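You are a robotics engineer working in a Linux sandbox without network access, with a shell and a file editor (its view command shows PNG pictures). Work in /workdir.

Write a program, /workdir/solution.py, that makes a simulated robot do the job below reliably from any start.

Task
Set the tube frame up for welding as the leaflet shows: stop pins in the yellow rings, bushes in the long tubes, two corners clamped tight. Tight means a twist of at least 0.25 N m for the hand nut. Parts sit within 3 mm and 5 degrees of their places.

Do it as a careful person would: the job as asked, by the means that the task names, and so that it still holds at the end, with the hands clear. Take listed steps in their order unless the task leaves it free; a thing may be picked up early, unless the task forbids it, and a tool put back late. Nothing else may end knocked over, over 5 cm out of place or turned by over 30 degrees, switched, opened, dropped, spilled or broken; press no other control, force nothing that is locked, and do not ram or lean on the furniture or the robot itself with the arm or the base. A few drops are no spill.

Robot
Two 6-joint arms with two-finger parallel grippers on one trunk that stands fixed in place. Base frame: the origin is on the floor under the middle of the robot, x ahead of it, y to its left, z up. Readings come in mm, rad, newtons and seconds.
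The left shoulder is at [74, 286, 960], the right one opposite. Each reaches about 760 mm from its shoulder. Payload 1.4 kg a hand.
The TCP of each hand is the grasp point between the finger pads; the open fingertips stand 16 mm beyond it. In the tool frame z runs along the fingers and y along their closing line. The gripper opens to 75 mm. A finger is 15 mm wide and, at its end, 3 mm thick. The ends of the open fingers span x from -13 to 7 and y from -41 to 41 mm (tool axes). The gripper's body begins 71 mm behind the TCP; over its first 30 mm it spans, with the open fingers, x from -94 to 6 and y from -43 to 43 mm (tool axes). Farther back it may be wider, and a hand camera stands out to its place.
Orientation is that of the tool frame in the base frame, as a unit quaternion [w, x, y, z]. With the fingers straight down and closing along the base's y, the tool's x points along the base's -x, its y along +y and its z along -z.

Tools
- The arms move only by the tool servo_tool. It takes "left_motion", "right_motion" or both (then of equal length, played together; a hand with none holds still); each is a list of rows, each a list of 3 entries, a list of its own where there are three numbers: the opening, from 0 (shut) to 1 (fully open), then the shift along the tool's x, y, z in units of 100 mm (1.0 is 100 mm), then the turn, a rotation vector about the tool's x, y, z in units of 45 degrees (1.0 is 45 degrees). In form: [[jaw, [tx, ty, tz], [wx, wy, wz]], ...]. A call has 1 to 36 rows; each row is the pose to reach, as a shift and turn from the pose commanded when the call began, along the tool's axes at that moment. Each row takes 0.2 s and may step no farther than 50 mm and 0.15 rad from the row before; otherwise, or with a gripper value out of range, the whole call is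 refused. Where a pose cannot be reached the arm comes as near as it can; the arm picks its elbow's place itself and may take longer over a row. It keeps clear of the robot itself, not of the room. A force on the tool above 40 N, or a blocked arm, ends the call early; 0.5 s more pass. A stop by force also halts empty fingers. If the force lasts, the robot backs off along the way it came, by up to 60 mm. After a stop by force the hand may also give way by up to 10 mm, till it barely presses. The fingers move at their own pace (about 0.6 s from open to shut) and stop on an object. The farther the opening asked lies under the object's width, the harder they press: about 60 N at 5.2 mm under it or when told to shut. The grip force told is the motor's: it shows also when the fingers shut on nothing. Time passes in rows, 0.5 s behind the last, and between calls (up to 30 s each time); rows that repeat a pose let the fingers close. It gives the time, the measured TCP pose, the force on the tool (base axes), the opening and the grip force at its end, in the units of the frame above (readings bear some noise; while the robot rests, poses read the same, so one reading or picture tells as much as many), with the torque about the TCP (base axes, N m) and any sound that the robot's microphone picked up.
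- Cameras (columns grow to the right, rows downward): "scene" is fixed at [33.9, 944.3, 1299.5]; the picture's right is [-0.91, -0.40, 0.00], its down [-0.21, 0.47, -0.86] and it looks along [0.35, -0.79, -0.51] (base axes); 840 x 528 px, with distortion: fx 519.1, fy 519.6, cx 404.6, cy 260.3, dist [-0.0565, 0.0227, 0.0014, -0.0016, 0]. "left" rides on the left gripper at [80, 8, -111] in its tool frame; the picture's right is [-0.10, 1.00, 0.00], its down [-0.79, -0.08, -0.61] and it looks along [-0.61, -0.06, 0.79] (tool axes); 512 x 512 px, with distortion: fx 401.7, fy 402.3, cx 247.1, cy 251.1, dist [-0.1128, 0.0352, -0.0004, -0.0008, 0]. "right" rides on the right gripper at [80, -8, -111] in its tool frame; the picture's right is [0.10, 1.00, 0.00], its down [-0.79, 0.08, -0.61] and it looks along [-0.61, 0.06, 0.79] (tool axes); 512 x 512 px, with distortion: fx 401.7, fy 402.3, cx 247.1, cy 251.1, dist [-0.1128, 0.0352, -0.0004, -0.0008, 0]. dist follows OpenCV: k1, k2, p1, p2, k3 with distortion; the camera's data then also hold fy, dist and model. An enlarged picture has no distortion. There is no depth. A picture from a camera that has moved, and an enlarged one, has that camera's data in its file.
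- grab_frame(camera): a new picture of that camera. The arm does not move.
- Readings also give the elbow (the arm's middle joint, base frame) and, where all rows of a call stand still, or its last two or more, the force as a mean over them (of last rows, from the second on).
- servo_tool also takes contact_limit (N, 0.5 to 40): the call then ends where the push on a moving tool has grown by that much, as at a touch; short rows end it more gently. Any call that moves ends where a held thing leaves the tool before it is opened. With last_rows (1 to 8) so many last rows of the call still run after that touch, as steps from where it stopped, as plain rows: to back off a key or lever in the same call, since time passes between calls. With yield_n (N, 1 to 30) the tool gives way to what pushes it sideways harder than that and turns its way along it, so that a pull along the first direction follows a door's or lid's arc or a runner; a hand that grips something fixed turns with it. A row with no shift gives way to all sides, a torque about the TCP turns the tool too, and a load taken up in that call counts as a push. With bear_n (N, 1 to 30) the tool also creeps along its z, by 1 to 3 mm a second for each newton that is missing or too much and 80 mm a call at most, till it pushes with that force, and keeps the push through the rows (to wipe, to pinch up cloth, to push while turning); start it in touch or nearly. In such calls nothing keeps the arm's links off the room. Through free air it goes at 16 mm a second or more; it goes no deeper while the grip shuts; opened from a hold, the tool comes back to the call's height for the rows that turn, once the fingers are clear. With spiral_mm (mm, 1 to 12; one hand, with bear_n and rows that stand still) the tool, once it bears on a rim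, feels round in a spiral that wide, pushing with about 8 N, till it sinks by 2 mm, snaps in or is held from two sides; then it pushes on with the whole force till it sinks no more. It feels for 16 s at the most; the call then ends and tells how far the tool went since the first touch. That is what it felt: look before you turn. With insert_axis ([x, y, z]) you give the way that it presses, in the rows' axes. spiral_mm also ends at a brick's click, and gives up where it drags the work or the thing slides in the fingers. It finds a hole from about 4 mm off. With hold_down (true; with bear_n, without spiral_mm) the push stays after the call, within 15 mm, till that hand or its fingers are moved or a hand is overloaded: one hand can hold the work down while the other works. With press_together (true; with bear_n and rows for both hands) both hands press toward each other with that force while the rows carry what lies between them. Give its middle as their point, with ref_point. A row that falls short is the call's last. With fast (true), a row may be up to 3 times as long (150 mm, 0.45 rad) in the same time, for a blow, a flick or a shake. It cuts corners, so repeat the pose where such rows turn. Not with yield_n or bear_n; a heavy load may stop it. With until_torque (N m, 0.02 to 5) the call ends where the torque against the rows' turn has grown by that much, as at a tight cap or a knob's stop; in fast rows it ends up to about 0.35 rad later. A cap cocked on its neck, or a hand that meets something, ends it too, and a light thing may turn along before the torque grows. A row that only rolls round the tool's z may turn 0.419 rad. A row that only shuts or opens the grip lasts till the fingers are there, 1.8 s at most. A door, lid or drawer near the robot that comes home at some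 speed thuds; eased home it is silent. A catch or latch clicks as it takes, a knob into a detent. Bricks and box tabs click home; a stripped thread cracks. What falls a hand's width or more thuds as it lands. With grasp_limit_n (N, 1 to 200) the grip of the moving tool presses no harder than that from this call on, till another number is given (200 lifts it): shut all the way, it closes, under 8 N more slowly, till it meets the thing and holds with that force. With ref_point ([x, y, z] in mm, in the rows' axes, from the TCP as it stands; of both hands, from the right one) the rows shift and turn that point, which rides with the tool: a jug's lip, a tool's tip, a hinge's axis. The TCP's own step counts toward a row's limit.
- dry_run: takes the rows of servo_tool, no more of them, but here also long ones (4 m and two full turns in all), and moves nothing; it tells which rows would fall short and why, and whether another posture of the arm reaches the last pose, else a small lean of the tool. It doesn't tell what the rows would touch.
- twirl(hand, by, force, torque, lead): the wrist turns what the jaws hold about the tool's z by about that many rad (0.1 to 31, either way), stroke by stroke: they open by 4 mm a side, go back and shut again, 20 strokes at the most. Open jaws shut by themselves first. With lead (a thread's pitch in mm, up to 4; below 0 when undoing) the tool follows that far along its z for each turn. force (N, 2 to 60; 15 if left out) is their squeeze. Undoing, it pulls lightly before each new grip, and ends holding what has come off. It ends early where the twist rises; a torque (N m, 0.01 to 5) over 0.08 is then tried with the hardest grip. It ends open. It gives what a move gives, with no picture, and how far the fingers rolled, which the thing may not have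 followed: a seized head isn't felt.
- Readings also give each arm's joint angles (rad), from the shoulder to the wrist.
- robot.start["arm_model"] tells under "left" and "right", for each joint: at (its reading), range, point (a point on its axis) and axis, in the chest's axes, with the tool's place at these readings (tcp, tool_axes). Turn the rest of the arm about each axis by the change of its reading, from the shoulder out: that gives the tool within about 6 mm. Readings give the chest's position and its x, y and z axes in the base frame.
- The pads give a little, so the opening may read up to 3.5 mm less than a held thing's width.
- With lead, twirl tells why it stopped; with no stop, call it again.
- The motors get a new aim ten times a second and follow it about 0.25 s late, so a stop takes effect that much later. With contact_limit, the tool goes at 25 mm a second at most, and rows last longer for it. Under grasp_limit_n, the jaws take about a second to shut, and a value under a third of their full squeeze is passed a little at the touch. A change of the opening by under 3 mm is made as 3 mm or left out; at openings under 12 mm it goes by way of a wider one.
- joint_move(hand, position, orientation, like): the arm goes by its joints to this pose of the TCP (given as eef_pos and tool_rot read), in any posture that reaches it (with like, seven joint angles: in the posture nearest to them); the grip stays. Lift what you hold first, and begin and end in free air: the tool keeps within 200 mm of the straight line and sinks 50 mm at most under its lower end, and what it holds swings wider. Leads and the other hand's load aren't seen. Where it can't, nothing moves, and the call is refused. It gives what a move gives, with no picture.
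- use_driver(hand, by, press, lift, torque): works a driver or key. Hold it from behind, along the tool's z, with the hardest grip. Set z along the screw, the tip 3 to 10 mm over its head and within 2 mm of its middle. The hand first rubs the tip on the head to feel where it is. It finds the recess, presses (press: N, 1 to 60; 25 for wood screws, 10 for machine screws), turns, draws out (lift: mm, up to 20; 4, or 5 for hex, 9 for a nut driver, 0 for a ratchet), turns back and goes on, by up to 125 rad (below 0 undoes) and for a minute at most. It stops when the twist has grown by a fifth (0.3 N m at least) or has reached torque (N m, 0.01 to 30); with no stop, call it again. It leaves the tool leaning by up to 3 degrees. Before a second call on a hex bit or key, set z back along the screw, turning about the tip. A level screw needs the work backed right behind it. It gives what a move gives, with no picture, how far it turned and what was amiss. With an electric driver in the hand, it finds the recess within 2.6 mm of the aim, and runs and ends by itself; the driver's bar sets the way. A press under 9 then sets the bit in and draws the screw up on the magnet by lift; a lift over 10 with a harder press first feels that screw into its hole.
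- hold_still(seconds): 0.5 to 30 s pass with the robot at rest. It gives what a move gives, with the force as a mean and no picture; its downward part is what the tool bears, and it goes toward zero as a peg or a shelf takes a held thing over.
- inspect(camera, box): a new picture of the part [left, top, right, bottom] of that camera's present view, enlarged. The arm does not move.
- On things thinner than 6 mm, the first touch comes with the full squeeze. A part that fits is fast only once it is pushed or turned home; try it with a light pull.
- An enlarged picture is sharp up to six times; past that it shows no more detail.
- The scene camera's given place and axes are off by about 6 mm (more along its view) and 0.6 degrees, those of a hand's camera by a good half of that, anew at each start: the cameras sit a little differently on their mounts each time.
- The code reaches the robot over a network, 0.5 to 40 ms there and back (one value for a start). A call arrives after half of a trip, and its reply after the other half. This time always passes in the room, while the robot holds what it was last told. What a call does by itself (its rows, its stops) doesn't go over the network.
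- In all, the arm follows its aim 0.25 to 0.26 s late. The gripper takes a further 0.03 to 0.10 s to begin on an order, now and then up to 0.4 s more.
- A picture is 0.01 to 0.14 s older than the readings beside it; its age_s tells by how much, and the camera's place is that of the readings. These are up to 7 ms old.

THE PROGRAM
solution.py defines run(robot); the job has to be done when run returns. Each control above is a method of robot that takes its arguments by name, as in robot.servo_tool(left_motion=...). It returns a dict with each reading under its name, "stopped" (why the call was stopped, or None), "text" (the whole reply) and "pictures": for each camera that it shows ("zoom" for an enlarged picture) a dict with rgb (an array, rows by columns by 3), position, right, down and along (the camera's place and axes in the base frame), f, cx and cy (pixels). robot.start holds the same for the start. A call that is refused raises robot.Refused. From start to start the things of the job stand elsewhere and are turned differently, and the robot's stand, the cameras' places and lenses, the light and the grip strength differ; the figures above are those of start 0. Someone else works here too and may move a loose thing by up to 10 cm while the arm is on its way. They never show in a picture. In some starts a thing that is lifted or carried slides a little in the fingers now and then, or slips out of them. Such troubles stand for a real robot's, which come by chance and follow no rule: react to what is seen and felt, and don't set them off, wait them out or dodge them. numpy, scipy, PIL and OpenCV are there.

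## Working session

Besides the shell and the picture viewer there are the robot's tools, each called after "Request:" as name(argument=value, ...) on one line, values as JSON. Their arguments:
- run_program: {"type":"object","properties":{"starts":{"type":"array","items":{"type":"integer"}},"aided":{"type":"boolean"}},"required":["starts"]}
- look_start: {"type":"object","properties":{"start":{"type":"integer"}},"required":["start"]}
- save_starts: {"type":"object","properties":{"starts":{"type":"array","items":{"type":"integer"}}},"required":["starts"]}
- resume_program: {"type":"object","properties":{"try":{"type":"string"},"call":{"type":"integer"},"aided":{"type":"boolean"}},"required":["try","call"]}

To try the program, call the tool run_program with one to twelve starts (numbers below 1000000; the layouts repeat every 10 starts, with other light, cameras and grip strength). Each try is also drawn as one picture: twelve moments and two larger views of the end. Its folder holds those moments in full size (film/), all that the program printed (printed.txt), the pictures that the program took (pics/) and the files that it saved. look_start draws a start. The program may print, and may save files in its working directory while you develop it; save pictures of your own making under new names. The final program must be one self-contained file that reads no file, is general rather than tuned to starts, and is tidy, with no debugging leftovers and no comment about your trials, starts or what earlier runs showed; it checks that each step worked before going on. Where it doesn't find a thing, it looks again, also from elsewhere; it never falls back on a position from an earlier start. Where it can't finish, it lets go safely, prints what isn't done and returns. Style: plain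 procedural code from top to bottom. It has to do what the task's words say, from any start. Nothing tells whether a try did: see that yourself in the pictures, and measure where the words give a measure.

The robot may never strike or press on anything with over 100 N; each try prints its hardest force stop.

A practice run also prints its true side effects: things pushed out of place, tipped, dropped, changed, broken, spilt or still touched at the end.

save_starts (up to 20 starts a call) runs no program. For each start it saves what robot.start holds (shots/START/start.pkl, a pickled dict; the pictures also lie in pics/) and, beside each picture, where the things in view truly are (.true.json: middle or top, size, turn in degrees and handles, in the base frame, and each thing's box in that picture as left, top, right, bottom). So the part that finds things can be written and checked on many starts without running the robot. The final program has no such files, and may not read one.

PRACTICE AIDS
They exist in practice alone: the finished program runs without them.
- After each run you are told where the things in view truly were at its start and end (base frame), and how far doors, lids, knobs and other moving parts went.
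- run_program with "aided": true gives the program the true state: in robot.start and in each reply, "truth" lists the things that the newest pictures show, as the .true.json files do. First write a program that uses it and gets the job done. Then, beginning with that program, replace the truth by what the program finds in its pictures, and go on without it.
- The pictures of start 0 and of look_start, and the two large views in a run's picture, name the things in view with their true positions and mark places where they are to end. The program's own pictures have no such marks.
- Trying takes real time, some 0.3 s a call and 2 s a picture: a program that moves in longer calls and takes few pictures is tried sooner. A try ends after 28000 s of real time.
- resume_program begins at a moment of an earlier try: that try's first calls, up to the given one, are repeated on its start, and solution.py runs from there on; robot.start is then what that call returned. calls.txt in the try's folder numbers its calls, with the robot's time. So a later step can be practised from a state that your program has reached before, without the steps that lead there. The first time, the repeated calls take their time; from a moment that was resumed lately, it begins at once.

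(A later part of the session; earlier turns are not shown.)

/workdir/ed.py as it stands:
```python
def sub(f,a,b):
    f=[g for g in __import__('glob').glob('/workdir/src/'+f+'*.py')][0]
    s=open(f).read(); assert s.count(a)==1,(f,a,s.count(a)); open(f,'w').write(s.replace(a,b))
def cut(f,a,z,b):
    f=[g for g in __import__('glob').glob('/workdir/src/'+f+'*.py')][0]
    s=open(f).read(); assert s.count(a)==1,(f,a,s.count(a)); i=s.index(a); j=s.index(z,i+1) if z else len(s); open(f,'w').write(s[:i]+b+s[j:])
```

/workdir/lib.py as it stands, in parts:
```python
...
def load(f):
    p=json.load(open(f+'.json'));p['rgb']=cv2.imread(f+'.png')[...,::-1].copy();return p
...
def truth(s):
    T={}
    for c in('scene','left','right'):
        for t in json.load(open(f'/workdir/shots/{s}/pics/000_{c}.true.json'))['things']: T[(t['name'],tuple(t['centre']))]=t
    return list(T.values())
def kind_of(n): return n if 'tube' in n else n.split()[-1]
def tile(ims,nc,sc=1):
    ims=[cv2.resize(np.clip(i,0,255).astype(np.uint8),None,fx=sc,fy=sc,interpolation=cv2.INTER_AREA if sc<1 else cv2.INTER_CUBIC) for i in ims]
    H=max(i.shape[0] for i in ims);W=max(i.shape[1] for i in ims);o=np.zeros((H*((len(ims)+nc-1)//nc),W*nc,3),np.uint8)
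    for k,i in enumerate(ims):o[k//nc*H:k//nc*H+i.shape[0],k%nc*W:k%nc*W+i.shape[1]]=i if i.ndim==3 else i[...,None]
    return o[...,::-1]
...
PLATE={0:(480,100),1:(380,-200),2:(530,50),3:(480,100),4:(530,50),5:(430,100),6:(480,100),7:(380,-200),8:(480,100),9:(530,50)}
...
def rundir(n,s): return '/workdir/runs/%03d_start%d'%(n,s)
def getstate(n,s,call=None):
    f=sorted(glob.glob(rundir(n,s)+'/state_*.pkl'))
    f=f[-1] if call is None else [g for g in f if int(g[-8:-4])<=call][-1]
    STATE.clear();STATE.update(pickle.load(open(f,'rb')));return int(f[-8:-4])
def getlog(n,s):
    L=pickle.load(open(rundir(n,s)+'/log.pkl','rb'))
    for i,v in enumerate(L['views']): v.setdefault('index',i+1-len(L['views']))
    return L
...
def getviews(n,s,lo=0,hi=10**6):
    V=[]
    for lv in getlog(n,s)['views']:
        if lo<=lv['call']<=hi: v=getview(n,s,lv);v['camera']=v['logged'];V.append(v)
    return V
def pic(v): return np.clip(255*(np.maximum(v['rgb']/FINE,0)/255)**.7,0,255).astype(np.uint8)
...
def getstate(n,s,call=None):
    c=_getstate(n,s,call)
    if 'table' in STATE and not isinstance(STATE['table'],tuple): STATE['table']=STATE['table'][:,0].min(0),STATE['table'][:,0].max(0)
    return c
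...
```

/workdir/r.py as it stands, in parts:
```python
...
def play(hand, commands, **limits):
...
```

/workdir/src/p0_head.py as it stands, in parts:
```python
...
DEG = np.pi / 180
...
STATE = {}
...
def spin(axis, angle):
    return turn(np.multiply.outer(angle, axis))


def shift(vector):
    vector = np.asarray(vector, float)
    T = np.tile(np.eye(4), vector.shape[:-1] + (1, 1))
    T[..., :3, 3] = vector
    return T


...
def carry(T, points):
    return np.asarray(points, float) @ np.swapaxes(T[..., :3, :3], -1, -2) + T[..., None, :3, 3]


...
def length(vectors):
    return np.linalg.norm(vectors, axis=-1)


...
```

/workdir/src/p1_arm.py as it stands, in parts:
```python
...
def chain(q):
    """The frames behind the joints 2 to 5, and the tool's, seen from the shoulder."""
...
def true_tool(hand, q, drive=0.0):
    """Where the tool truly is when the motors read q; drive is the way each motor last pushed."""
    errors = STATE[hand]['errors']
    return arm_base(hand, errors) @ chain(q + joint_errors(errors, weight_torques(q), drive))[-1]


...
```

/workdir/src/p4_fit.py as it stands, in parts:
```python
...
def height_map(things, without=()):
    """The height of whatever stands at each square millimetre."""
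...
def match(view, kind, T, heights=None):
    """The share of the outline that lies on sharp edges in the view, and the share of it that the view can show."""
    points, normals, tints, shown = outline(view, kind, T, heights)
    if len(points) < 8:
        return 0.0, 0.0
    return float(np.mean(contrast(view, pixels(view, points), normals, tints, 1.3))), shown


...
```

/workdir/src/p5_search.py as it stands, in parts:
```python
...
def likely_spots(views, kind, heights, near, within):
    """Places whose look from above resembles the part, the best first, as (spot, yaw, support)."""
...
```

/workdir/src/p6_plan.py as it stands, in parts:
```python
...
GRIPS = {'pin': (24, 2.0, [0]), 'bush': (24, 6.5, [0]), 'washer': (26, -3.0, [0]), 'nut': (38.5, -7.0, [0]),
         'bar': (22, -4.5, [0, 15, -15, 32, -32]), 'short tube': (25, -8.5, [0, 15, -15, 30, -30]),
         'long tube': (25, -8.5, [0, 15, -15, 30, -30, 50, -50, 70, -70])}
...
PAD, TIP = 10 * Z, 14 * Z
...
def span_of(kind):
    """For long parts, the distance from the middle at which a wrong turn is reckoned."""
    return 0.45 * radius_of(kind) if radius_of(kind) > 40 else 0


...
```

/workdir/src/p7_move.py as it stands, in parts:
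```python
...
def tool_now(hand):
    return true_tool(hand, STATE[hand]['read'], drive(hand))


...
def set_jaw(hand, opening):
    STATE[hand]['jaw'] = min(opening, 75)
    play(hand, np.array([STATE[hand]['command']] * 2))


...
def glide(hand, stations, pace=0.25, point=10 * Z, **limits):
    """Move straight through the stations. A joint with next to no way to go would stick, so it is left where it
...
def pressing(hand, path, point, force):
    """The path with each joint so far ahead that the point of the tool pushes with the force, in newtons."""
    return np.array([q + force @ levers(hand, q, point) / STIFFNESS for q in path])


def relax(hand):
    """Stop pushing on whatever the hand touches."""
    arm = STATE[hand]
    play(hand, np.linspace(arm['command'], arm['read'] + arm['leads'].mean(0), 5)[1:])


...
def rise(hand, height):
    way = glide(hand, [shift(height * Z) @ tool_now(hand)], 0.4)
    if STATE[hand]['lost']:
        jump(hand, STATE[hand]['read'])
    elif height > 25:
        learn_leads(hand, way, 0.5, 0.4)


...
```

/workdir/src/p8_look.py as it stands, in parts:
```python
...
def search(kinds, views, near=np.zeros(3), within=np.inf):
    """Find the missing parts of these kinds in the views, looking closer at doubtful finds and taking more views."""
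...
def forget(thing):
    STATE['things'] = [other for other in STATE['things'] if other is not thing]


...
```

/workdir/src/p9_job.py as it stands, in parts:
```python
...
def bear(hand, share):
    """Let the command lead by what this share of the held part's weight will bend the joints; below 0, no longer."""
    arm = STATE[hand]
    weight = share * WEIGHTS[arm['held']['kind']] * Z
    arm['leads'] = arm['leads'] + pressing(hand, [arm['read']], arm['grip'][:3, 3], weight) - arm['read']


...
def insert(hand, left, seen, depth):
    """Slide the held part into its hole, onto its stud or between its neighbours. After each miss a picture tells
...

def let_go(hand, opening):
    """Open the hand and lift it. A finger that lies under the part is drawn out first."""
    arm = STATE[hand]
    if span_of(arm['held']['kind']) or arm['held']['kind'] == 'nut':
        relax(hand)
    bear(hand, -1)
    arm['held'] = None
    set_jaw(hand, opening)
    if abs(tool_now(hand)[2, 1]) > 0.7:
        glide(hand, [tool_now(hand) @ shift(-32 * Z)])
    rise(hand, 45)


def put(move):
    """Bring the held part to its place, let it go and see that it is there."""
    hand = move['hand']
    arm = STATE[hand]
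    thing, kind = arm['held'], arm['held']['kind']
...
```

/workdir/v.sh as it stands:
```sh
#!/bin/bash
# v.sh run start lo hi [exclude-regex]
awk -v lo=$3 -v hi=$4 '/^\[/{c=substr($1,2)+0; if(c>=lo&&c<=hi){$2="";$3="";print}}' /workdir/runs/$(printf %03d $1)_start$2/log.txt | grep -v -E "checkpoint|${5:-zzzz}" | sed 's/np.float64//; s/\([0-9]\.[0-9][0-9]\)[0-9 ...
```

```bash
cd /workdir; ./v.sh 25 33 382 410 'sight|settled' 170; echo;  ./v.sh 25 33 762 792 'sight|settled|trim' 170; echo; ./v.sh 25 32 836 863 'sight|settled|trim' 170; echo; ./v.sh 25 31 391 420 'sight|settled|trim' 170; for s in 30 31 32 33 34 35 36 37 38 39; do ./v.sh 25 $s 0 2000 zzz 200 | grep -E "ROUGH (25|14)|PUT|MISHAP" | grep -A1 -E "(tube|bar).*ROUGH" | grep -v "^--" | cut -c1-110 | paste - - | grep PUT | sed -E "s/^/$s /; s/\[-?[0-9. -]*\] \[-?[0-9. -]*\] (left|right)/\1/" | cut -c1-170; done
```

```text
[382 FALLBACK 1.04 [ 28.46 133.85 12.3 ] [ 0.47 -0.88 0. ] [-0.88 -0.47 -0.01]
[382 MOVE long tube [ 28.46 133.85 12.3 ] [-25. 475.] left 11.8 [35/6>61/-54 gaps [5, 5]] ROUGH 25
[384 seen long tube 1.09 [-0. -0.04 0. ] [ 0.38 -1.32 0.11]
[385 trim [-0.56 -1.18 0. -0.05] [ 0.11 0.52 0.23 -0.2 -0.44 -0.36]
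[386 trim [-0.9 -3.07 0. -0.35] [-0.01 0.68 0.29 -0.37 -0.42 -0.35]
[387 trim [ 0.03 -1.22 0. -0.27] [ 0.02 0.75 0.09 -0.19 0.33 -0.15]
[388 closed 25.1 [-1.32 1.35 0.91 0.04 -0.53 -0.38]
[395 trim [ 7.46 2.46 2.66 -0.25] [-0.04 -0.58 -1.2 -6.15 -1.41 -1.17]
[396 trim [1.35 3.65 3.05 0.41] [ 0.06 -0.65 -1.26 -4.83 -0.51 -0.66]
[397 trim [-1.49 3.12 2.83 0.5 ] [ 0.15 -0.99 -1.26 -4.73 -1.13 -0.87]
[398 trim [0.05 0.81 2.75 0.32] [-0.03 -0.98 -0.74 -5.5 -2.06 -0.87]
[399 trim [ 1.23 -0.28 2.13 0.08] [-0.02 -0.99 -0.45 -6.27 -1.76 -1.29]
[400 trim [1.32 2.13 2.84 0.29] [-0.02 -1.01 -0.67 -6.52 -0.57 -1.43]
[401 trim [-0.42 2.64 1.69 0.36] [ 0.06 -1.15 -1.33 -6.17 -0.96 -1.36]
[403 dip [-1.08 -1.59 3.43] [-0.54 -3.84 0.9 -0.96 0.06 0.78] [ 0.01 -0.52 -1.28 -4.38 -1.13 -1.26]
[409 PUT long tube 0.37 [ 0. -0. -0.9] [6.61 4.79 2.36]
[409 MISHAP a long tube is not where it was left

[762 REVIEWED 3 {'long tube': 0} [('long tube', (1.03), array([ 54., 335., -22.]), array([0.87, 0.49, 0. ]))]
[762 MOVE long tube [ 53.58 334.86 -21.5 ] [ 25. 375.] left 8.9 [0/0>-54/-55 gaps [8, 5]] ROUGH 25
[765 seen long tube 1.09 [ 0. -0.01 -0. ] [ 0.5 0.62 -0.74]
[769 closed 24.8 [ 0.83 0.2 -0.94 -0.06 0.12 0.1 ]
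[784 dip [ 1.44 -0.52 5.64] [ 2.7 -3.06 2.92 -2.39 0.91 -1.59] [ 0.03 -0.19 -1.15 -2.24 2.98 -1.22]
[785 pushed [ 3.26 -4.59 2.81 -2.07 0.89 -1.29] [ 0.05 0.02 -0.91 -3.09 2.92 -1.33]
[791 PUT long tube 0.34 [ 0. -0. -0.36] [ 1.91 -7.38 -0.87]
[791 MISHAP a long tube is not where it was left

[836 REVIEWED 9 {'long tube': 1} [('long tube', (1.03), array([-155., -167., -22.]), array([0.87, 0.49, 0. ]))]
[836 MOVE long tube [-155.26 -167.06 -21.5 ] [-175. 125.] right 8.8 [9/0>55/-55 gaps [8, 5]] ROUGH 25
[838 seen long tube 1.04 [-0. 0.36 -0. ] [-0.34 -0.92 0.59]
[841 closed 24.8 [ 0.51 -0.16 0.44 0.02 0.01 -0.01]
[855 dip [ 1.2 -1.04 5.11] [ 2.02 -0.77 4.61 1.3 -0.99 0.75] [-0.03 0.23 -0.96 -2.36 1.28 1.23]
[856 pushed [ 1.45 -1.34 3.64 1.25 -0.91 0.65] [ 0.01 0.09 -0.95 -2.25 1.32 1.32]
[862 PUT long tube 0.49 [-0. 0. 0.13] [ 4.04 -3.19 0.07]
[862 MISHAP a long tube is not where it was left

[391 FALLBACK 1.04 [-70.15 16.08 12.62] [ 0.03 -1. 0. ] [1. 0.03 0. ]
[391 MOVE long tube [-70.15 16.08 12.62] [-125. -425.] right 8.5 [0/0>-54/-55 gaps [8, 5]] ROUGH 25
[393 seen long tube 1.09 [ 0. -0.04 0. ] [ 0.07 -0.99 0.65]
[396 closed 24.8 [-0.41 0.82 -0.43 0.06 0.34 -0.04]
[408 dip [ 3.33 -0.63 5.73] [-3.43 -3.15 0.91 1.89 0.03 -0.21] [-0. 0.4 -0.49 -0.61 2.93 -0.23]
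[414 PUT long tube 1.08 [0. 0. 0.61] [-2.16 -0.26 -0.77]
[414 MOVE long tube [-127.16 -425.26 -21.5 ] [-75.3 0. ] right 0.2 [0/0>0/0 gaps [8, 8]]
[417 seen long tube 1.09 [ 0. 0. -0.1] [-0.06 1.09 0.41]
30 [1407 MOVE bar left 11.5 [29/0>60/55 gaps [8, 3]] ROUGH 14	[1433 PUT bar 1.0 [-0. -0. -1.41] [ 2.42 0.64 -0.86]
31 [391 MOVE long tube right 8.5 [0/0>-54/-55 gaps [8, 5]] ROUGH 25	[414 PUT long tube 1.08 [0. 0. 0.61] [-2.16 -0.26 -0.77]
31 [1271 MOVE bar right 10.6 [14/10>55/-55 gaps [8, 3]] ROUGH 14	[1297 PUT bar 0.97 [-0. 0. 1.17] [-0.05 -5. -0.2 ]
32 [732 MOVE long tube left 10.1 [30/0>60/55 gaps [8, 5]] ROUGH 25	[763 PUT long tube 0.47 [ 0. -0. -0.63] [-5.24 8.27 -3.95]
32 [836 MOVE long tube right 8.8 [9/0>55/-55 gaps [8, 5]] ROUGH 25	[862 PUT long tube 0.49 [-0. 0. 0.13] [ 4.04 -3.19 0.07]
32 [917 MOVE long tube left 8.6 [0/0>-54/-55 gaps [8, 5]] ROUGH 25	[944 PUT long tube 1.05 [ 0. 0. -0.3] [ 1.54 1.14 -0.36]
32 [1159 MOVE short tube left 9.2 [19/0>57/54 gaps [8, 5]] ROUGH 25	[1187 PUT short tube 0.3 [ 0. -0. 0.17] [ 7. 5.65 -0.23]
32 [1195 MOVE short tube left 8.8 [-9/0>-55/-55 gaps [8, 5]] ROUGH 25	[1221 PUT short tube 0.41 [-0. -0. -0.4] [-2.07 12.16 2.2 ]
33 [382 MOVE long tube left 11.8 [35/6>61/-54 gaps [5, 5]] ROUGH 25	[409 PUT long tube 0.37 [ 0. -0. -0.9] [6.61 4.79 2.36]
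33 [497 MOVE long tube left 10.1 [-9/0>-55/55 gaps [8, 5]] ROUGH 25	[526 PUT long tube 1.02 [-0. -0. -0.16] [ 0.27 1.52 -0.93]
33 [573 MOVE long tube left 8.5 [-4/3>55/-55 gaps [8, 5]] ROUGH 25	[598 PUT long tube 1.07 [-0. -0. -0.08] [ 0.67 0.47 -0.83]
33 [654 MOVE long tube left 9.8 [35/0>61/55 gaps [8, 5]] ROUGH 25	[682 PUT long tube 1.05 [-0. -0. -0.08] [ 8.16 -0.09 -0.15]
33 [719 MOVE long tube left 8.9 [2/2>-54/55 gaps [8, 5]] ROUGH 25	[748 PUT long tube 0.53 [ 0. -0. -0.88] [3.29 2.18 0.49]
33 [762 MOVE long tube left 8.9 [0/0>-54/-55 gaps [8, 5]] ROUGH 25	[791 PUT long tube 0.34 [ 0. -0. -0.36] [ 1.91 -7.38 -0.87]
33 [800 MOVE long tube left 9.2 [0/0>-54/-55 gaps [8, 5]] ROUGH 25	[829 PUT long tube 0.6 [ 0. -0. -0.5] [ 5.2 -1.02 -0.39]
33 [938 MOVE short tube left 8.5 [9/0>55/-55 gaps [8, 5]] ROUGH 25	[963 PUT short tube 0.93 [-0. -0. 0.14] [ 0.32 1.06 -0.77]
33 [1064 MOVE short tube left 11.1 [11/-6>55/-55 gaps [5, 5]] ROUGH 25	[1090 PUT short tube 0.47 [ 0. -0. -1.27] [ 6. -0. 0.05]
33 [1098 MOVE short tube left 8.9 [0/0>-54/-55 gaps [8, 5]] ROUGH 25	[1117 PUT short tube 1.09 [ 0. -0. -0.14] [-0. -0.1 -0.96]
33 [1197 MOVE bar right 11.7 [0/0>-54/-55 gaps [8, 3]] ROUGH 14	[1229 PUT bar 0.99 [-0. 0. -1.66] [-1.9 0.95 -1.82]
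33 [1286 MOVE bar left 13.3 [30/-5>60/-55 gaps [5, 3]] ROUGH 14	[1313 PUT bar 1.0 [0. 0. 4.07] [ 1.46 -12.45 0.11]
34 [381 MOVE long tube left 8.6 [10/0>55/-55 gaps [8, 5]] ROUGH 25	[409 PUT long tube 1.06 [ 0. -0. 1.07] [ 4.46 10.18 -0.18]
36 [856 MOVE short tube left 8.6 [15/9>-54/55 gaps [8, 5]] ROUGH 25	[882 PUT short tube 0.42 [-0. 0. 0.07] [4.27 3.61 0.32]
36 [1408 MOVE bar left 10.3 [0/0>-54/55 gaps [8, 3]] ROUGH 14	[1428 PUT bar 0.97 [-0. 0. 0.14] [-0.32 4.92 -0.64]
37 [1126 MOVE bar right 10.1 [0/0>-54/55 gaps [8, 3]] ROUGH 14	[1153 PUT bar 0.98 [-0. -0. -1.27] [-0.3 6. -0.62]
38 [521 MOVE long tube left 8.7 [-10/0>-55/-55 gaps [8, 5]] ROUGH 25	[549 PUT long tube 0.59 [-0. 0. 0.28] [ 5.9 -3.44 0.44]
38 [1253 MOVE bar left 10.2 [-1/0>-54/55 gaps [8, 3]] ROUGH 14	[1283 PUT bar 0.96 [-0. 0. -1.98] [-6.06 -6.16 -0.15]
39 [607 MOVE long tube left 14.3 [15/-12>55/-55 gaps [5, 5]] ROUGH 25	[635 PUT long tube 0.5 [-0. 0. -2.52] [ 0.46 -2.08 -0.5 ]
39 [824 MOVE short tube left 9.4 [19/0>57/54 gaps [8, 5]] ROUGH 25	[847 PUT short tube 0.24 [ 0. -0. -0.11] [9.34 3.36 2.24]
39 [891 MOVE short tube left 9.5 [20/0>57/54 gaps [8, 5]] ROUGH 25	[916 PUT short tube 1.02 [-0. -0. -1.52] [-2.55 5. -1.37]
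39 [1142 MOVE bar left 10.1 [0/0>-54/55 gaps [8, 3]] ROUGH 14	[1171 PUT bar 1.0 [-0. -0. -1.3] [ 2.91 -2.5 -0.47]
```

```bash
cd /workdir; cat > t81.py <<'E'
from lib import *
for s,c in ((33,409),(33,791),(32,862),(32,1187),(31,414),(33,526),(33,963)):
    getstate(25,s,c);log=getlog(25,s);print(s,c)
    M=[m for m in log['moves'] if c-8<=m['call']<=c]
    for m in M:
        T=true_tool(m['hand'],m['read']);tip=carry(T,[[0,0,16]])[0]
        print('  ',m['call'],m['held'],'tip',tip,'z.',np.degrees(np.arcsin(abs(T[2,1]))).round(1),'w',m['width'],'lag',(m['commands'][-1]-m['read'])/DEG, len(m['commands']))
E
python3 t81.py
```

```text
33 409
   401 long tube tip [-26.43 491.46  -9.92] z. 52.9 w 24.8 lag [ 0.06 -1.15 -1.33 -6.17 -0.96 -1.36] 1
   402 long tube tip [-27.07 492.7   -9.31] z. 53.0 w 24.8 lag [ 0.01 -1.17 -1.55 -6.14 -1.3  -1.34] 1
   403 long tube tip [-25.6  494.14 -11.78] z. 53.9 w 24.8 lag [ 0.01 -0.52 -1.28 -4.38 -1.13 -1.26] 5
   404 long tube tip [-23.59 493.55 -11.49] z. 53.7 w 24.8 lag [ 0.14 -1.41 -0.91 -3.02  0.46 -0.13] 4
   405 None tip [-21.81 494.17  -8.92] z. 54.2 w 35.0 lag [ 0.17 -1.27 -0.82 -2.74  0.45 -0.13] 2
   406 None tip [-30.91 458.4   -3.69] z. 51.1 w 34.7 lag [-0.18 -0.68  0.21  0.48 -0.48 -0.17] 12
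   407 None tip [-38.36 456.26  33.47] z. 48.3 w 34.7 lag [-0.2  -0.65 -0.03  0.67 -0.19 -0.08] 7
   408 None tip [-38.16 455.92  33.45] z. 48.3 w 34.7 lag [-0.16 -0.64 -0.04  0.67 -0.19 -0.11] 1
33 791
   783 long tube tip [ 35.62 378.04 -10.84] z. 51.6 w 24.8 lag [ 0.04 -1.05 -1.29 -4.25  3.23 -1.21] 1
   784 long tube tip [ 38.   379.1  -13.48] z. 52.6 w 24.8 lag [ 0.03 -0.19 -1.15 -2.24  2.98 -1.22] 5
   785 long tube tip [ 39.29 379.67 -13.88] z. 52.9 w 24.8 lag [ 0.05  0.02 -0.91 -3.09  2.92 -1.33] 4
   786 long tube tip [ 39.74 380.01 -13.74] z. 52.8 w 24.8 lag [-0.1  -1.69 -0.73 -2.27  2.16 -0.97] 4
   787 None tip [ 45.9  379.61  -0.81] z. 55.2 w 35.0 lag [-0.08 -0.89 -0.57 -1.05  0.59 -0.52] 2
   788 None tip [ 16.2  377.52  14.16] z. 53.7 w 35.0 lag [ 0.27 -0.88  0.45  0.42  0.71  0.43] 9
   789 None tip [  9.29 372.64  55.45] z. 52.4 w 35.0 lag [ 0.12 -0.65  0.02  0.36  0.27  0.32] 7
   790 None tip [  9.28 372.7   55.46] z. 52.4 w 35.0 lag [ 0.12 -0.65  0.02  0.36  0.27  0.32] 1
32 862
   854 long tube tip [-167.29  143.03   -8.74] z. 55.7 w 24.8 lag [ 0.06 -0.92 -1.26 -2.61  1.8   1.02] 1
   855 long tube tip [-167.03  143.07  -10.29] z. 56.1 w 24.8 lag [-0.03  0.23 -0.96 -2.36  1.28  1.23] 5
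   856 long tube tip [-166.75  142.79  -11.1 ] z. 56.1 w 24.8 lag [ 0.01  0.09 -0.95 -2.25  1.32  1.32] 5
   857 long tube tip [-167.47  140.1   -11.67] z. 55.8 w 24.8 lag [-0.02 -1.36 -0.79 -2.35  2.33 -1.06] 4
   858 None tip [-165.37  141.52   -8.51] z. 56.5 w 35.0 lag [ 0.03 -1.32 -0.78 -1.42  1.74 -0.73] 2
   859 None tip [-194.3   134.41    0.55] z. 55.4 w 34.8 lag [ 0.29 -0.79 -0.07  0.92  0.45  0.48] 10
   860 None tip [-195.95  129.91   38.17] z. 55.1 w 34.8 lag [ 0.29 -0.88 -0.39  0.46  0.53  0.49] 6
   861 None tip [-195.95  129.91   38.17] z. 55.1 w 34.8 lag [ 0.29 -0.88 -0.39  0.46  0.53  0.49] 1
32 1187
   1179 short tube tip [-16.01  36.52  22.89] z. 52.7 w 24.8 lag [-0.05 -0.46 -0.59 -3.91 -0.82  0.3 ] 1
   1180 short tube tip [-16.11  36.55  22.77] z. 52.7 w 24.8 lag [-0.04 -0.47 -0.24 -4.49 -0.82  0.27] 1
   1181 short tube tip [-15.73  35.7   24.52] z. 53.3 w 24.8 lag [ 0.01 -0.48 -0.41 -3.96 -0.84  0.37] 1
   1182 short tube tip [-15.42  35.93  20.23] z. 53.6 w 24.8 lag [ 0.07  0.06 -0.43 -2.59 -0.56  0.39] 5
   1183 short tube tip [-15.05  36.33  21.13] z. 53.7 w 24.8 lag [ 0.06 -1.03 -0.6  -2.82 -0.44  0.35] 4
   1184 None tip [-10.29  33.76  28.67] z. 55.5 w 34.8 lag [ 0.   -1.01 -0.64 -0.7  -0.44  0.06] 2
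   1185 None tip [-34.02  43.19  51.3 ] z. 56.2 w 34.8 lag [-0.1  -0.41  0.31 -0.42 -0.23  0.06] 7
   1186 None tip [-35.6   44.    98.19] z. 56.1 w 34.8 lag [-0.13 -0.35 -0.53  0.37 -0.3   0.05] 7
31 414
   406 long tube tip [-127.62 -433.85  -10.47] z. 55.1 w 24.8 lag [-0.02 -0.47 -0.67 -0.49  4.75 -0.75] 1
   407 long tube tip [-127.52 -434.65  -10.24] z. 55.5 w 24.8 lag [-0.01 -0.59 -0.64 -0.43  4.54 -0.74] 1
   408 long tube tip [-134.23 -433.29  -15.21] z. 56.9 w 24.8 lag [-0.    0.4  -0.49 -0.61  2.93 -0.23] 5
   409 long tube tip [-133.23 -433.06  -15.02] z. 56.6 w 24.8 lag [-0.05 -0.86 -0.54  0.13  1.99 -0.31] 4
   410 None tip [-133.41 -433.43  -14.56] z. 56.8 w 35.0 lag [-0.02 -0.85 -0.54  0.16  1.87 -0.26] 2
   411 None tip [-119.55 -411.57    3.11] z. 57.5 w 35.0 lag [ 0.2  -0.99 -0.34  0.4   0.78  0.33] 9
   412 None tip [-119.1  -412.25   47.61] z. 57.5 w 35.0 lag [ 0.21 -0.65 -0.26  0.36  0.77  0.2 ] 6
   413 None tip [-118.97 -412.22   47.67] z. 57.5 w 35.0 lag [ 0.19 -0.64 -0.26  0.36  0.77  0.2 ] 1
33 526
   518 long tube tip [-66.04 483.48  -5.07] z. 56.1 w 24.8 lag [-0.11 -0.86 -0.87 -4.04 -3.68  0.93] 1
   519 long tube tip [-66.92 484.25  -3.81] z. 56.5 w 24.8 lag [-0.11 -0.86 -0.88 -4.11 -3.29  0.94] 1
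   520 long tube tip [-71.23 482.21 -16.38] z. 56.1 w 24.8 lag [ 0.11 -0.09 -0.92 -2.61 -2.68  0.73] 5
   521 long tube tip [-71.09 482.37 -15.82] z. 56.1 w 24.8 lag [ 0.05 -1.4  -1.16 -1.24 -2.69  0.86] 4
   522 None tip [-72.1  483.75 -13.7 ] z. 56.4 w 35.0 lag [-0.02 -1.29 -1.16 -1.15 -2.15  0.68] 2
   523 None tip [-77.68 456.4    3.46] z. 55.8 w 35.0 lag [-0.17 -0.75  0.07  0.7  -0.54 -0.3 ] 10
   524 None tip [-81.75 455.9   48.49] z. 55.0 w 35.0 lag [-0.17 -0.61 -0.02  0.46 -0.19  0.07] 6
   525 None tip [-81.75 455.9   48.49] z. 55.0 w 35.0 lag [-0.17 -0.61 -0.02  0.46 -0.19  0.07] 1
33 963
   955 short tube tip [ 28.32 216.82 -10.2 ] z. 55.2 w 24.8 lag [ 0.12 -0.1  -0.49  1.9   3.19 -0.45] 1
   956 short tube tip [ 27.28 218.03 -11.01] z. 55.0 w 24.8 lag [ 0.   -0.09 -0.59  1.85  2.01 -0.82] 1
   957 short tube tip [ 27.38 217.66 -10.9 ] z. 55.1 w 24.8 lag [ 0.03 -0.1  -0.59  1.87  2.17 -0.74] 1
   958 short tube tip [ 22.26 215.21 -15.65] z. 56.0 w 24.8 lag [ 0.02  0.63 -0.6   1.05  1.97 -0.55] 5
   959 short tube tip [ 24.19 215.51 -14.96] z. 55.6 w 24.8 lag [-0.02 -0.87 -0.16  0.86  1.72 -0.4 ] 4
   960 None tip [ 24.54 214.99 -12.5 ] z. 56.0 w 35.0 lag [-0.01 -0.88  0.24  0.26  1.45 -0.41] 2
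   961 None tip [ 19.65 245.75   2.97] z. 54.4 w 34.7 lag [ 0.14  0.8  -0.19  0.15 -0.09  0.11] 11
   962 None tip [ 22.69 246.85  49.08] z. 54.1 w 34.7 lag [ 0.19 -1.01  0.2  -0.07 -0.13  0.1 ] 7
```

```bash
cd /workdir; cat > /tmp/e.py <<'E'
import sys; sys.path.insert(0,'/workdir')
from ed import *
cut('p9','def let_go(hand, opening):','def put','''def let_go(hand, opening):
    """Open the hand and lift it. A part that stands on one edge has to bear on that first, or the hand would spring
    up and throw it back. The finger under it is then drawn out."""
    arm, on_edge = STATE[hand], abs(tool_now(hand)[2, 1]) > 0.7
    if on_edge:
        play(hand, np.linspace(arm['command'], pressing(hand, [arm['read']], PAD, -2 * Z)[0], 7)[1:])
    elif span_of(arm['held']['kind']) or arm['held']['kind'] == 'nut':
        relax(hand)
    bear(hand, -1)
    arm['held'] = None
    set_jaw(hand, opening)
    if on_edge:
        glide(hand, [tool_now(hand) @ shift(-32 * Z)])
    rise(hand, 45)


''')
E
python3 /tmp/e.py; cat > t82.py <<'E'
# data set of drops
from lib import *
import re
n=int(sys.argv[1]);D=[]
for s in map(int,sys.argv[2:]):
    L=open(rundir(n,s)+'/log.txt').read().split('\n');TR=pickle.load(open(rundir(n,s)+'/truth.pkl','rb'));O=np.array([*PLATE[s%10],774.])
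    def truths(lo,hi):
        out=[]
        for c in sorted(TR):
            if lo<c<=hi:
                for t in (TR[c]['things'] if isinstance(TR[c],dict) else TR[c] or []):
                    p=t['centre']-O;out=[o for o in out if o['name']!=t['name'] or length(o['p']-p)>6]+[dict(t,p=p)]
        return out
    call=lambda l:int(l.split()[0][1:])
    for i,l in enumerate(L):
        if 'DROPPED' not in l: continue
        c=call(l);mv=[x for x in L[:i] if ' MOVE ' in x][-1];m=re.match(r'\[(\d+) .*MOVE (long tube|short tube|bar) \[([^\]]*)\]',mv);kind=m[2]
        nxt=[x for x in L[i:] if ' MOVE ' in x or ' DRAG ' in x];end=call(nxt[0]) if nxt else 9999
        rev=[x for x in L[i:] if 'REVIEWED' in x]
        if not rev: continue
        getstate(n,s,int(m[1]));p=np.array(m[3].split(),float);t=min(STATE['things'],key=lambda t:length(t['T'][:3,3]-p));forget(t)
        before=truths(0,c);after=truths(c,end)
        mine=[o for o in after if o['name'].endswith(kind)]
        pre=[o for o in truths(max(0,int(m[1])-400),c) if o['name'].endswith(kind)]
        tool=np.array(re.search(r'DROPPED [a-z ]*\[([^\]]*)\]',l)[1].split(),float)
        others=[t for t in STATE['things'] if t['kind']==kind]
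        mine=sorted(mine,key=lambda o:-min([length(o['p'][:2]-t['T'][:2,3]) for t in others]+[60])+0.05*length(o['p'][:2]-tool[:2]))
        if not mine: print(s,c,'no truth');continue
        tr=mine[0]
        getS=dict(STATE)
        getstate(n,s,call(rev[0]));f=[t for t in STATE['things'] if t['kind']==kind];f=min(f,key=lambda t:length(t['T'][:3,3]-tr['p']),default=None)
        tl=min(tr['tilt'],180-tr['tilt']);ht=tr['foot_top_z'][1]-tr['foot_top_z'][0]
        cls='flat' if tl<2 else 'side' if abs(tl-90)<2 and ht<27 else 'TILT'
        e=length(f['T'][:3,3]-tr['p']) if f else 999
        ft=np.degrees(np.arccos(abs(f['T'][2,2]).clip(0,1))) if f else 0
        ok=e<4 and abs(ft-tl)<4
        D.append(dict(s=s,c=c,end=end,kind=kind,tr=tr,after=after,tool=tool,S=getS,cls=cls))
        print(s,c,kind[:5],cls,tr['p'].astype(int),'tilt',tr['tilt'],'h',ht,'|','ok' if ok else 'none' if e>60 else 'off %.0f %.0fdeg %.2f'%(e,ft,f.get('score',0)),call(rev[0])-c)
pickle.dump(D,open('/tmp/drops%d.pkl'%n,'wb'))
import collections;print(collections.Counter((d['kind'],d['cls']) for d in D))
E
python3 t82.py 25 30 31 32 33 34 35 36 37 38 39 | grep -v "flat.*| ok" 
```

```text
30 414 long  flat [ 25 151  12] tilt 0 h 25.0 | off 23 90deg 0.91 10
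30 626 short TILT [ 28 -30  30] tilt 14 h 67.0 | none 13
30 663 short TILT [   4 -127   26] tilt 42 h 45.0 | none 35
30 765 short TILT [   4 -127   26] tilt 42 h 45.0 | none 28
30 868 short TILT [   5 -199    9] tilt 92 h 57.0 | none 47
30 1353 bar flat [  10 -258  -27] tilt 0 h 14.0 | none 44
31 362 long  side [-70  16  12] tilt 90 h 25.0 | ok 11
31 426 long  TILT [ -42 -224    4] tilt 162 h 87.0 | none 21
31 552 short flat [ 19 143  34] tilt 0 h 25.0 | none 35
31 661 short flat [ 19 144  34] tilt 0 h 25.0 | none 33
31 777 short TILT [ 18 130  27] tilt 17 h 65.0 | none 21
31 865 short flat [   2 -118   37] tilt 180 h 25.0 | none 22
31 1244 bar TILT [  45 -214   -9] tilt 101 h 25.0 | off 30 0deg 0.97 21
32 707 long  side [69 54 12] tilt 90 h 25.0 | off 8 90deg 0.94 11
32 1137 short side [61 80 12] tilt 90 h 25.0 | none 10
32 1244 short side [37 97 12] tilt 90 h 25.0 | none 10
33 358 long  side [ 28 134  12] tilt 90 h 25.0 | off 16 0deg 0.89 9
33 431 long  side [143 216 -22] tilt 90 h 25.0 | ok 11
33 536 long  TILT [  7 208   5] tilt 86 h 90.0 | none 24
33 628 long  side [ 34 322 -22] tilt 90 h 25.0 | off 31 0deg 0.87 10
33 912 short side [25 61 12] tilt 90 h 25.0 | ok 11
33 981 short flat [ 27 226 -22] tilt 180 h 25.0 | off 26 90deg 1.00 49
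33 1021 short side [ 23 200 -22] tilt 90 h 25.0 | ok 9
34 345 long  side [-57  16  12] tilt 90 h 25.0 | ok 12
34 454 long  TILT [-77 179  12] tilt 90 h 43.0 | off 24 90deg 0.85 11
34 920 short flat [-202  -12  -22] tilt 180 h 25.0 | none 22
34 1415 bar TILT [ 102 -195  -24] tilt 16 h 20.0 | off 4 0deg 0.90 15
34 1449 bar TILT [ 102 -195  -24] tilt 16 h 20.0 | ok 22
35 333 long  flat [71 -1 12] tilt 0 h 25.0 | off 23 0deg 0.83 11
35 506 long  flat [-67   5  12] tilt 0 h 25.0 | off 17 0deg 0.83 9
35 598 short TILT [47 63 35] tilt 16 h 70.0 | none 22
35 643 short TILT [26  8 31] tilt 13 h 61.0 | none 11
35 702 short TILT [18 -9 29] tilt 12 h 58.0 | none 29
35 1098 bar TILT [-142  -64    6] tilt 176 h 20.0 | off 20 0deg 0.66 57
35 1197 bar TILT [-141  -63    6] tilt 176 h 20.0 | none 41
36 697 short TILT [ 24 -56  28] tilt 81 h 66.0 | none 35
36 1311 bar flat [-309  -24 -721] tilt 0 h 14.0 | none 24
36 1376 bar flat [-309  -24 -721] tilt 0 h 14.0 | off 27 0deg 0.00 11
36 1397 bar flat [-309  -24 -721] tilt 0 h 14.0 | off 27 0deg 0.00 11
36 1437 bar flat [-309  -24 -721] tilt 0 h 14.0 | off 27 0deg 0.00 9
37 762 short TILT [ 22 128  27] tilt 66 h 65.0 | none 22
37 835 short TILT [ 25 126  27] tilt 77 h 64.0 | none 31
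37 1017 bar flat [ -85 -296  -27] tilt 180 h 14.0 | none 22
37 1069 bar TILT [  27 -139   23] tilt 22 h 46.0 | none 26
37 1111 bar side [  19 -207  -23] tilt 90 h 22.0 | ok 9
38 355 long  flat [69 -1 12] tilt 0 h 25.0 | off 29 90deg 0.98 15
38 625 short TILT [ 28 123  29] tilt 17 h 67.0 | none 37
38 683 short TILT [ 19 -30  26] tilt 86 h 62.0 | none 33
38 807 short TILT [ 14 221   1] tilt 93 h 70.0 | none 27
38 1172 bar TILT [  21 -121   20] tilt 157 h 40.0 | none 25
38 1223 bar side [-7 54 11] tilt 90 h 22.0 | ok 12
39 406 long  flat [-75   4  12] tilt 0 h 25.0 | off 5 0deg 0.91 16
39 800 short side [34 40 12] tilt 90 h 25.0 | ok 10
39 1021 bar TILT [ 178 -172  -25] tilt 178 h 17.0 | ok 37
39 1083 bar flat [214 -95 -27] tilt 180 h 14.0 | off 54 0deg 0.67 50
39 1197 bar flat [214 -95 -27] tilt 180 h 14.0 | none 12
Counter({('long tube', 'flat'): 30, ('bar', 'flat'): 25, ('short tube', 'flat'): 18, ('short tube', 'TILT'): 14, ('bar', 'TILT'): 8, ('long tube', 'side'): 6, ('short tube', 'side'): 5, ('long tube', 'TILT'): 3, ('bar', 'side'): 2})
```

```bash
cd /workdir; cat > t83.py <<'E'
from lib import *
import re
for d in sorted(glob.glob('runs/0*_start*')):
    if not os.path.exists(d+'/log.txt') or not os.path.exists(d+'/log.pkl'): continue
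    n,s=int(d[5:8]),int(d.split('start')[1])
    if n<12: continue
    L=open(d+'/log.txt').read().split('\n');M=None
    for i,l in enumerate(L):
        if 'REPLY' in l and 'held thing left' in l:
            c=int(l.split()[0][1:]);mv=[x for x in L[:i] if ' MOVE ' in x]
            cl=[x for x in L[:i] if ' closed ' in x]
            if not mv or not cl: continue
            M=M or getlog(n,s)['moves'];c0=int(cl[-1].split()[0][1:])
            a=[m for m in M if m['call']==c0];b=[m for m in M if m['call']==c]
            if not a or not b: continue
            A,B=chain(a[0]['read'])[-1],chain(b[0]['read'])[-1]
            print(n,s,c,re.search(r'MOVE ([a-z ]*)',mv[-1])[1],'calls after close',c-c0,'dt %.1f'%(b[0]['t']-a[0]['t']),'dxy %.0f dz %.0f'%(length((B-A)[:2,3]),(B-A)[2,3]))
E
python3 t83.py
```

```text
16 1 196 pin  calls after close 2 dt 3.6 dxy 91 dz 34
18 24 1832 nut  calls after close 124 dt 155.9 dxy 253 dz 90
18 25 336 short tube  calls after close 2 dt 3.8 dxy 54 dz 56
18 28 130 pin  calls after close 1 dt 1.6 dxy 1 dz 37
20 40 307 pin  calls after close 1 dt 2.1 dxy 7 dz 49
20 49 110 pin  calls after close 1 dt 1.8 dxy 1 dz 43
22 50 211 pin  calls after close 1 dt 1.9 dxy 4 dz 45
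22 50 229 pin  calls after close 1 dt 2.5 dxy 4 dz 46
22 50 315 pin  calls after close 2 dt 4.9 dxy 73 dz 55
23 63 287 pin  calls after close 1 dt 2.6 dxy 6 dz 47
23 63 624 bar  calls after close 2 dt 4.7 dxy 54 dz 86
23 67 1110 short tube  calls after close 2 dt 4.3 dxy 97 dz 85
23 69 281 pin  calls after close 2 dt 4.7 dxy 187 dz 56
24 73 354 pin  calls after close 1 dt 2.7 dxy 6 dz 48
24 75 128 pin  calls after close 1 dt 1.6 dxy 2 dz 40
24 76 488 short tube  calls after close 2 dt 4.0 dxy 30 dz 66
24 76 792 washer  calls after close 3 dt 10.0 dxy 527 dz 108
24 77 321 long tube  calls after close 1 dt 1.9 dxy 9 dz 57
24 77 342 long tube  calls after close 2 dt 6.4 dxy 212 dz 121
24 78 189 pin  calls after close 1 dt 2.0 dxy 2 dz 41
25 31 173 pin  calls after close 2 dt 3.5 dxy 23 dz 57
25 31 265 pin  calls after close 1 dt 1.6 dxy 4 dz 40
25 31 292 pin  calls after close 10 dt 19.0 dxy 486 dz 53
25 31 739 short tube  calls after close 1 dt 2.1 dxy 11 dz 57
25 36 561 long tube  calls after close 2 dt 4.0 dxy 3 dz 101
25 36 753 short tube  calls after close 1 dt 2.2 dxy 6 dz 44
25 37 205 pin  calls after close 1 dt 2.0 dxy 4 dz 44
25 37 226 pin  calls after close 1 dt 1.7 dxy 4 dz 47
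25 37 521 long tube  calls after close 1 dt 2.0 dxy 2 dz 49
25 37 740 short tube  calls after close 1 dt 1.8 dxy 6 dz 47
25 39 347 long tube  calls after close 1 dt 2.7 dxy 3 dz 52
25 39 1178 bar  calls after close 1 dt 2.0 dxy 0 dz 45
25 39 1325 bar  calls after close 1 dt 1.7 dxy 5 dz 44
```

```bash
cd /workdir; cat > t84.py <<'E'
# clean the data set, cache the views
from lib import *
D=pickle.load(open('/tmp/drops25.pkl','rb'));out=[]
for d in D:
    tr=d['tr']
    if tr['p'][2]<-100 or (d['s'],d['c']) in ((30,1353),(30,765),(34,1449),(35,1197),(39,1197),(37,1017),(31,661)): continue
    S=d['S'];STATE.clear();STATE.update(S);things=[]
    for t in S['things']:
        if span_of(t['kind']) and t['kind'] in GRIPS:
            near=[o for o in d['after'] if o['name'].endswith(t['kind']) and o is not tr and length(o['p'][:2]-t['T'][:2,3])<40]
            if near and length(near[0]['p']-t['T'][:3,3])>6:
                o=near[0];t['T']=shift(o['p'])@spin(Z,o['yaw']*DEG)@spin(X,o['tilt']*DEG)
            elif not near and length(tr['p'][:2]-t['T'][:2,3])<40: continue
        things.append(t)
    S['things']=things
    extra=[o for o in d['after'] if o is not tr and o['p'][2]>-100 and kind_of(o['name']) in ('long tube','short tube','bar') and not any(t['kind']==kind_of(o['name']) and length(t['T'][:2,3]-o['p'][:2])<20 for t in things)]
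    d['clutter']=len(extra)
    out.append(d)
pickle.dump(out,open('/tmp/drops.pkl','wb'));print(len(out),sum(d['clutter']>0 for d in out))
E
python3 t84.py; cat > t85.py <<'E'
from lib import *
D=pickle.load(open('/tmp/drops.pkl','rb'))[int(sys.argv[1])::2]
for d in D:
    if d['cls']=='flat' and (d['s'],d['c']) not in ((31,552),(31,865),(34,920),(39,1083)): continue
    STATE.clear();STATE.update(d['S']);V=getviews(25,d['s'],d['c'],d['end'])[:3];tr=d['tr'];k=d['kind']
    H=height_map(STATE['things']);C=likely_spots(V,k,H,d['tool'],150);u=spin(Z,tr['yaw']*DEG)[:3,0];r=[]
    for i,(spot,yaw,sup) in enumerate(C[:20]):
        e=spot-tr['p'];a,b,y=e@u,e@np.cross(Z,u),(np.degrees(yaw)-tr['yaw']+90)%180-90
        if abs(a)<50 and abs(b)<25 and abs(y)<12: r.append('#%d %.0f/%.0f/%.0f s%d'%(i,a,b,y,sup))
    print(d['s'],d['c'],k[:5],d['cls'],'clut',d['clutter'],'dist %.0f'%length((tr['p']-d['tool'])[:2]),len(C),r[:3])
E
(python3 t85.py 0 > /tmp/a.txt 2>&1 &  python3 t85.py 1 > /tmp/b.txt 2>&1; wait); sort /tmp/a.txt /tmp/b.txt
```

```text
100 26
30 626 short TILT clut 0 dist 72 139 ['#19 11/-4/-8 s0']
30 663 short TILT clut 0 dist 6 140 ['#0 -49/1/3 s0', '#7 -28/-1/0 s0', '#15 8/2/0 s0']
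30 868 short TILT clut 0 dist 84 138 ['#2 8/-3/3 s-34', '#7 29/-3/6 s-34', '#17 -14/-3/-0 s-34']
31 1244 bar TILT clut 2 dist 61 43 ['#0 -24/13/-2 s-34', '#6 -0/-17/5 s-34']
31 362 long  side clut 0 dist 19 116 ['#0 16/-3/-0 s0', '#1 -5/-5/2 s0', '#3 -26/-4/-0 s0']
31 426 long  TILT clut 0 dist 73 136 ['#0 14/1/1 s-34', '#2 -12/1/1 s-34', '#4 -37/1/-1 s-34']
31 552 short flat clut 0 dist 31 132 ['#5 -9/10/-7 s0']
31 777 short TILT clut 1 dist 30 143 ['#4 -7/-4/6 s0', '#5 18/-2/6 s0', '#6 40/3/10 s0']
31 865 short flat clut 2 dist 12 138 ['#1 -16/-2/-3 s0', '#5 17/-3/0 s0', '#9 -37/2/-7 s0']
32 1137 short side clut 1 dist 27 124 ['#7 -10/1/1 s0', '#11 11/4/0 s0']
32 1244 short side clut 1 dist 31 128 ['#6 10/1/1 s0', '#13 -12/1/1 s0', '#16 31/3/4 s0']
32 707 long  side clut 0 dist 41 115 ['#0 -30/-4/2 s0', '#1 -6/-4/2 s0', '#2 19/-3/2 s0']
33 1021 short side clut 0 dist 68 120 ['#0 -14/3/4 s-34', '#1 7/2/1 s-34', '#3 -35/1/4 s-34']
33 358 long  side clut 0 dist 48 118 ['#0 16/0/-1 s0', '#1 -8/-0/-1 s0', '#2 40/1/-1 s0']
33 431 long  side clut 0 dist 114 130 ['#0 1/2/0 s-34', '#1 29/2/0 s-34', '#2 -37/2/0 s-34']
33 536 long  TILT clut 0 dist 77 129 ['#0 -27/6/-5 s-34', '#1 -33/-1/5 s0', '#2 -6/3/-3 s-34']
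33 628 long  side clut 0 dist 132 123 ['#0 -35/2/-1 s-34', '#1 -13/2/1 s-34', '#4 8/2/1 s-34']
33 912 short side clut 0 dist 61 117 ['#0 11/-2/-0 s0', '#1 -10/-3/-4 s0', '#2 32/-2/-0 s0']
34 1415 bar TILT clut 0 dist 71 39 ['#0 15/1/4 s-34', '#1 36/3/4 s-34', '#2 -27/1/4 s-34']
34 345 long  side clut 0 dist 52 123 ['#2 -3/-1/0 s0', '#5 21/-0/0 s0', '#14 -24/-1/0 s0']
34 454 long  TILT clut 0 dist 113 118 ['#0 32/-0/2 s0', '#1 11/-2/4 s0']
34 920 short flat clut 0 dist 176 129 []
35 1098 bar TILT clut 1 dist 81 33 ['#0 -16/1/3 s0', '#1 -39/-0/3 s0', '#4 -10/12/-2 s-34']
35 598 short TILT clut 0 dist 89 132 []
35 643 short TILT clut 0 dist 48 135 []
35 702 short TILT clut 2 dist 68 139 []
36 697 short TILT clut 0 dist 68 129 []
37 1069 bar TILT clut 1 dist 61 39 []
37 1111 bar side clut 1 dist 84 36 ['#0 1/-0/-2 s-34', '#1 -20/0/5 s-34', '#2 22/3/5 s-34']
37 762 short TILT clut 0 dist 36 129 []
37 835 short TILT clut 1 dist 28 143 ['#4 -15/-11/8 s0', '#6 -39/-15/11 s0', '#9 6/-7/8 s0']
38 1172 bar TILT clut 1 dist 25 45 ['#0 -3/-2/-1 s0', '#1 18/-0/-1 s0', '#2 -25/0/-1 s0']
38 1223 bar side clut 1 dist 13 29 ['#0 -3/1/5 s0', '#1 -29/0/5 s0', '#2 23/2/5 s0']
38 625 short TILT clut 0 dist 94 133 ['#1 -43/-2/2 s0', '#2 5/0/-2 s0', '#7 -16/-1/2 s0']
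38 683 short TILT clut 0 dist 25 130 ['#1 14/3/9 s0', '#15 -16/-0/6 s0']
38 807 short TILT clut 1 dist 97 142 ['#0 4/5/4 s-34', '#1 46/-4/-2 s0', '#4 -17/3/4 s-34']
39 1021 bar TILT clut 0 dist 75 32 ['#0 -2/-1/3 s-34', '#1 -25/-1/3 s-34', '#2 22/1/3 s-34']
39 1083 bar flat clut 0 dist 96 19 ['#0 13/1/-0 s-34', '#1 34/2/-0 s-34']
39 800 short side clut 0 dist 81 132 ['#0 5/-0/-2 s0', '#1 -17/-0/-2 s0', '#2 28/0/-2 s0']
```

```bash
cd /workdir; cat > t86.py <<'E'
from lib import *
D=pickle.load(open('/tmp/drops.pkl','rb'));ims=[]
for s,c in ((35,643),(37,762),(30,663)):
    d=[d for d in D if (d['s'],d['c'])==(s,c)][0]
    STATE.clear();STATE.update(d['S']);ims+=[pic(v) for v in getviews(25,d['s'],d['c'],d['end'])[:3]]
cv2.imwrite('/tmp/m.png',tile(ims,3,0.6))
E
python3 t86.py
```

```text
(no output)
```

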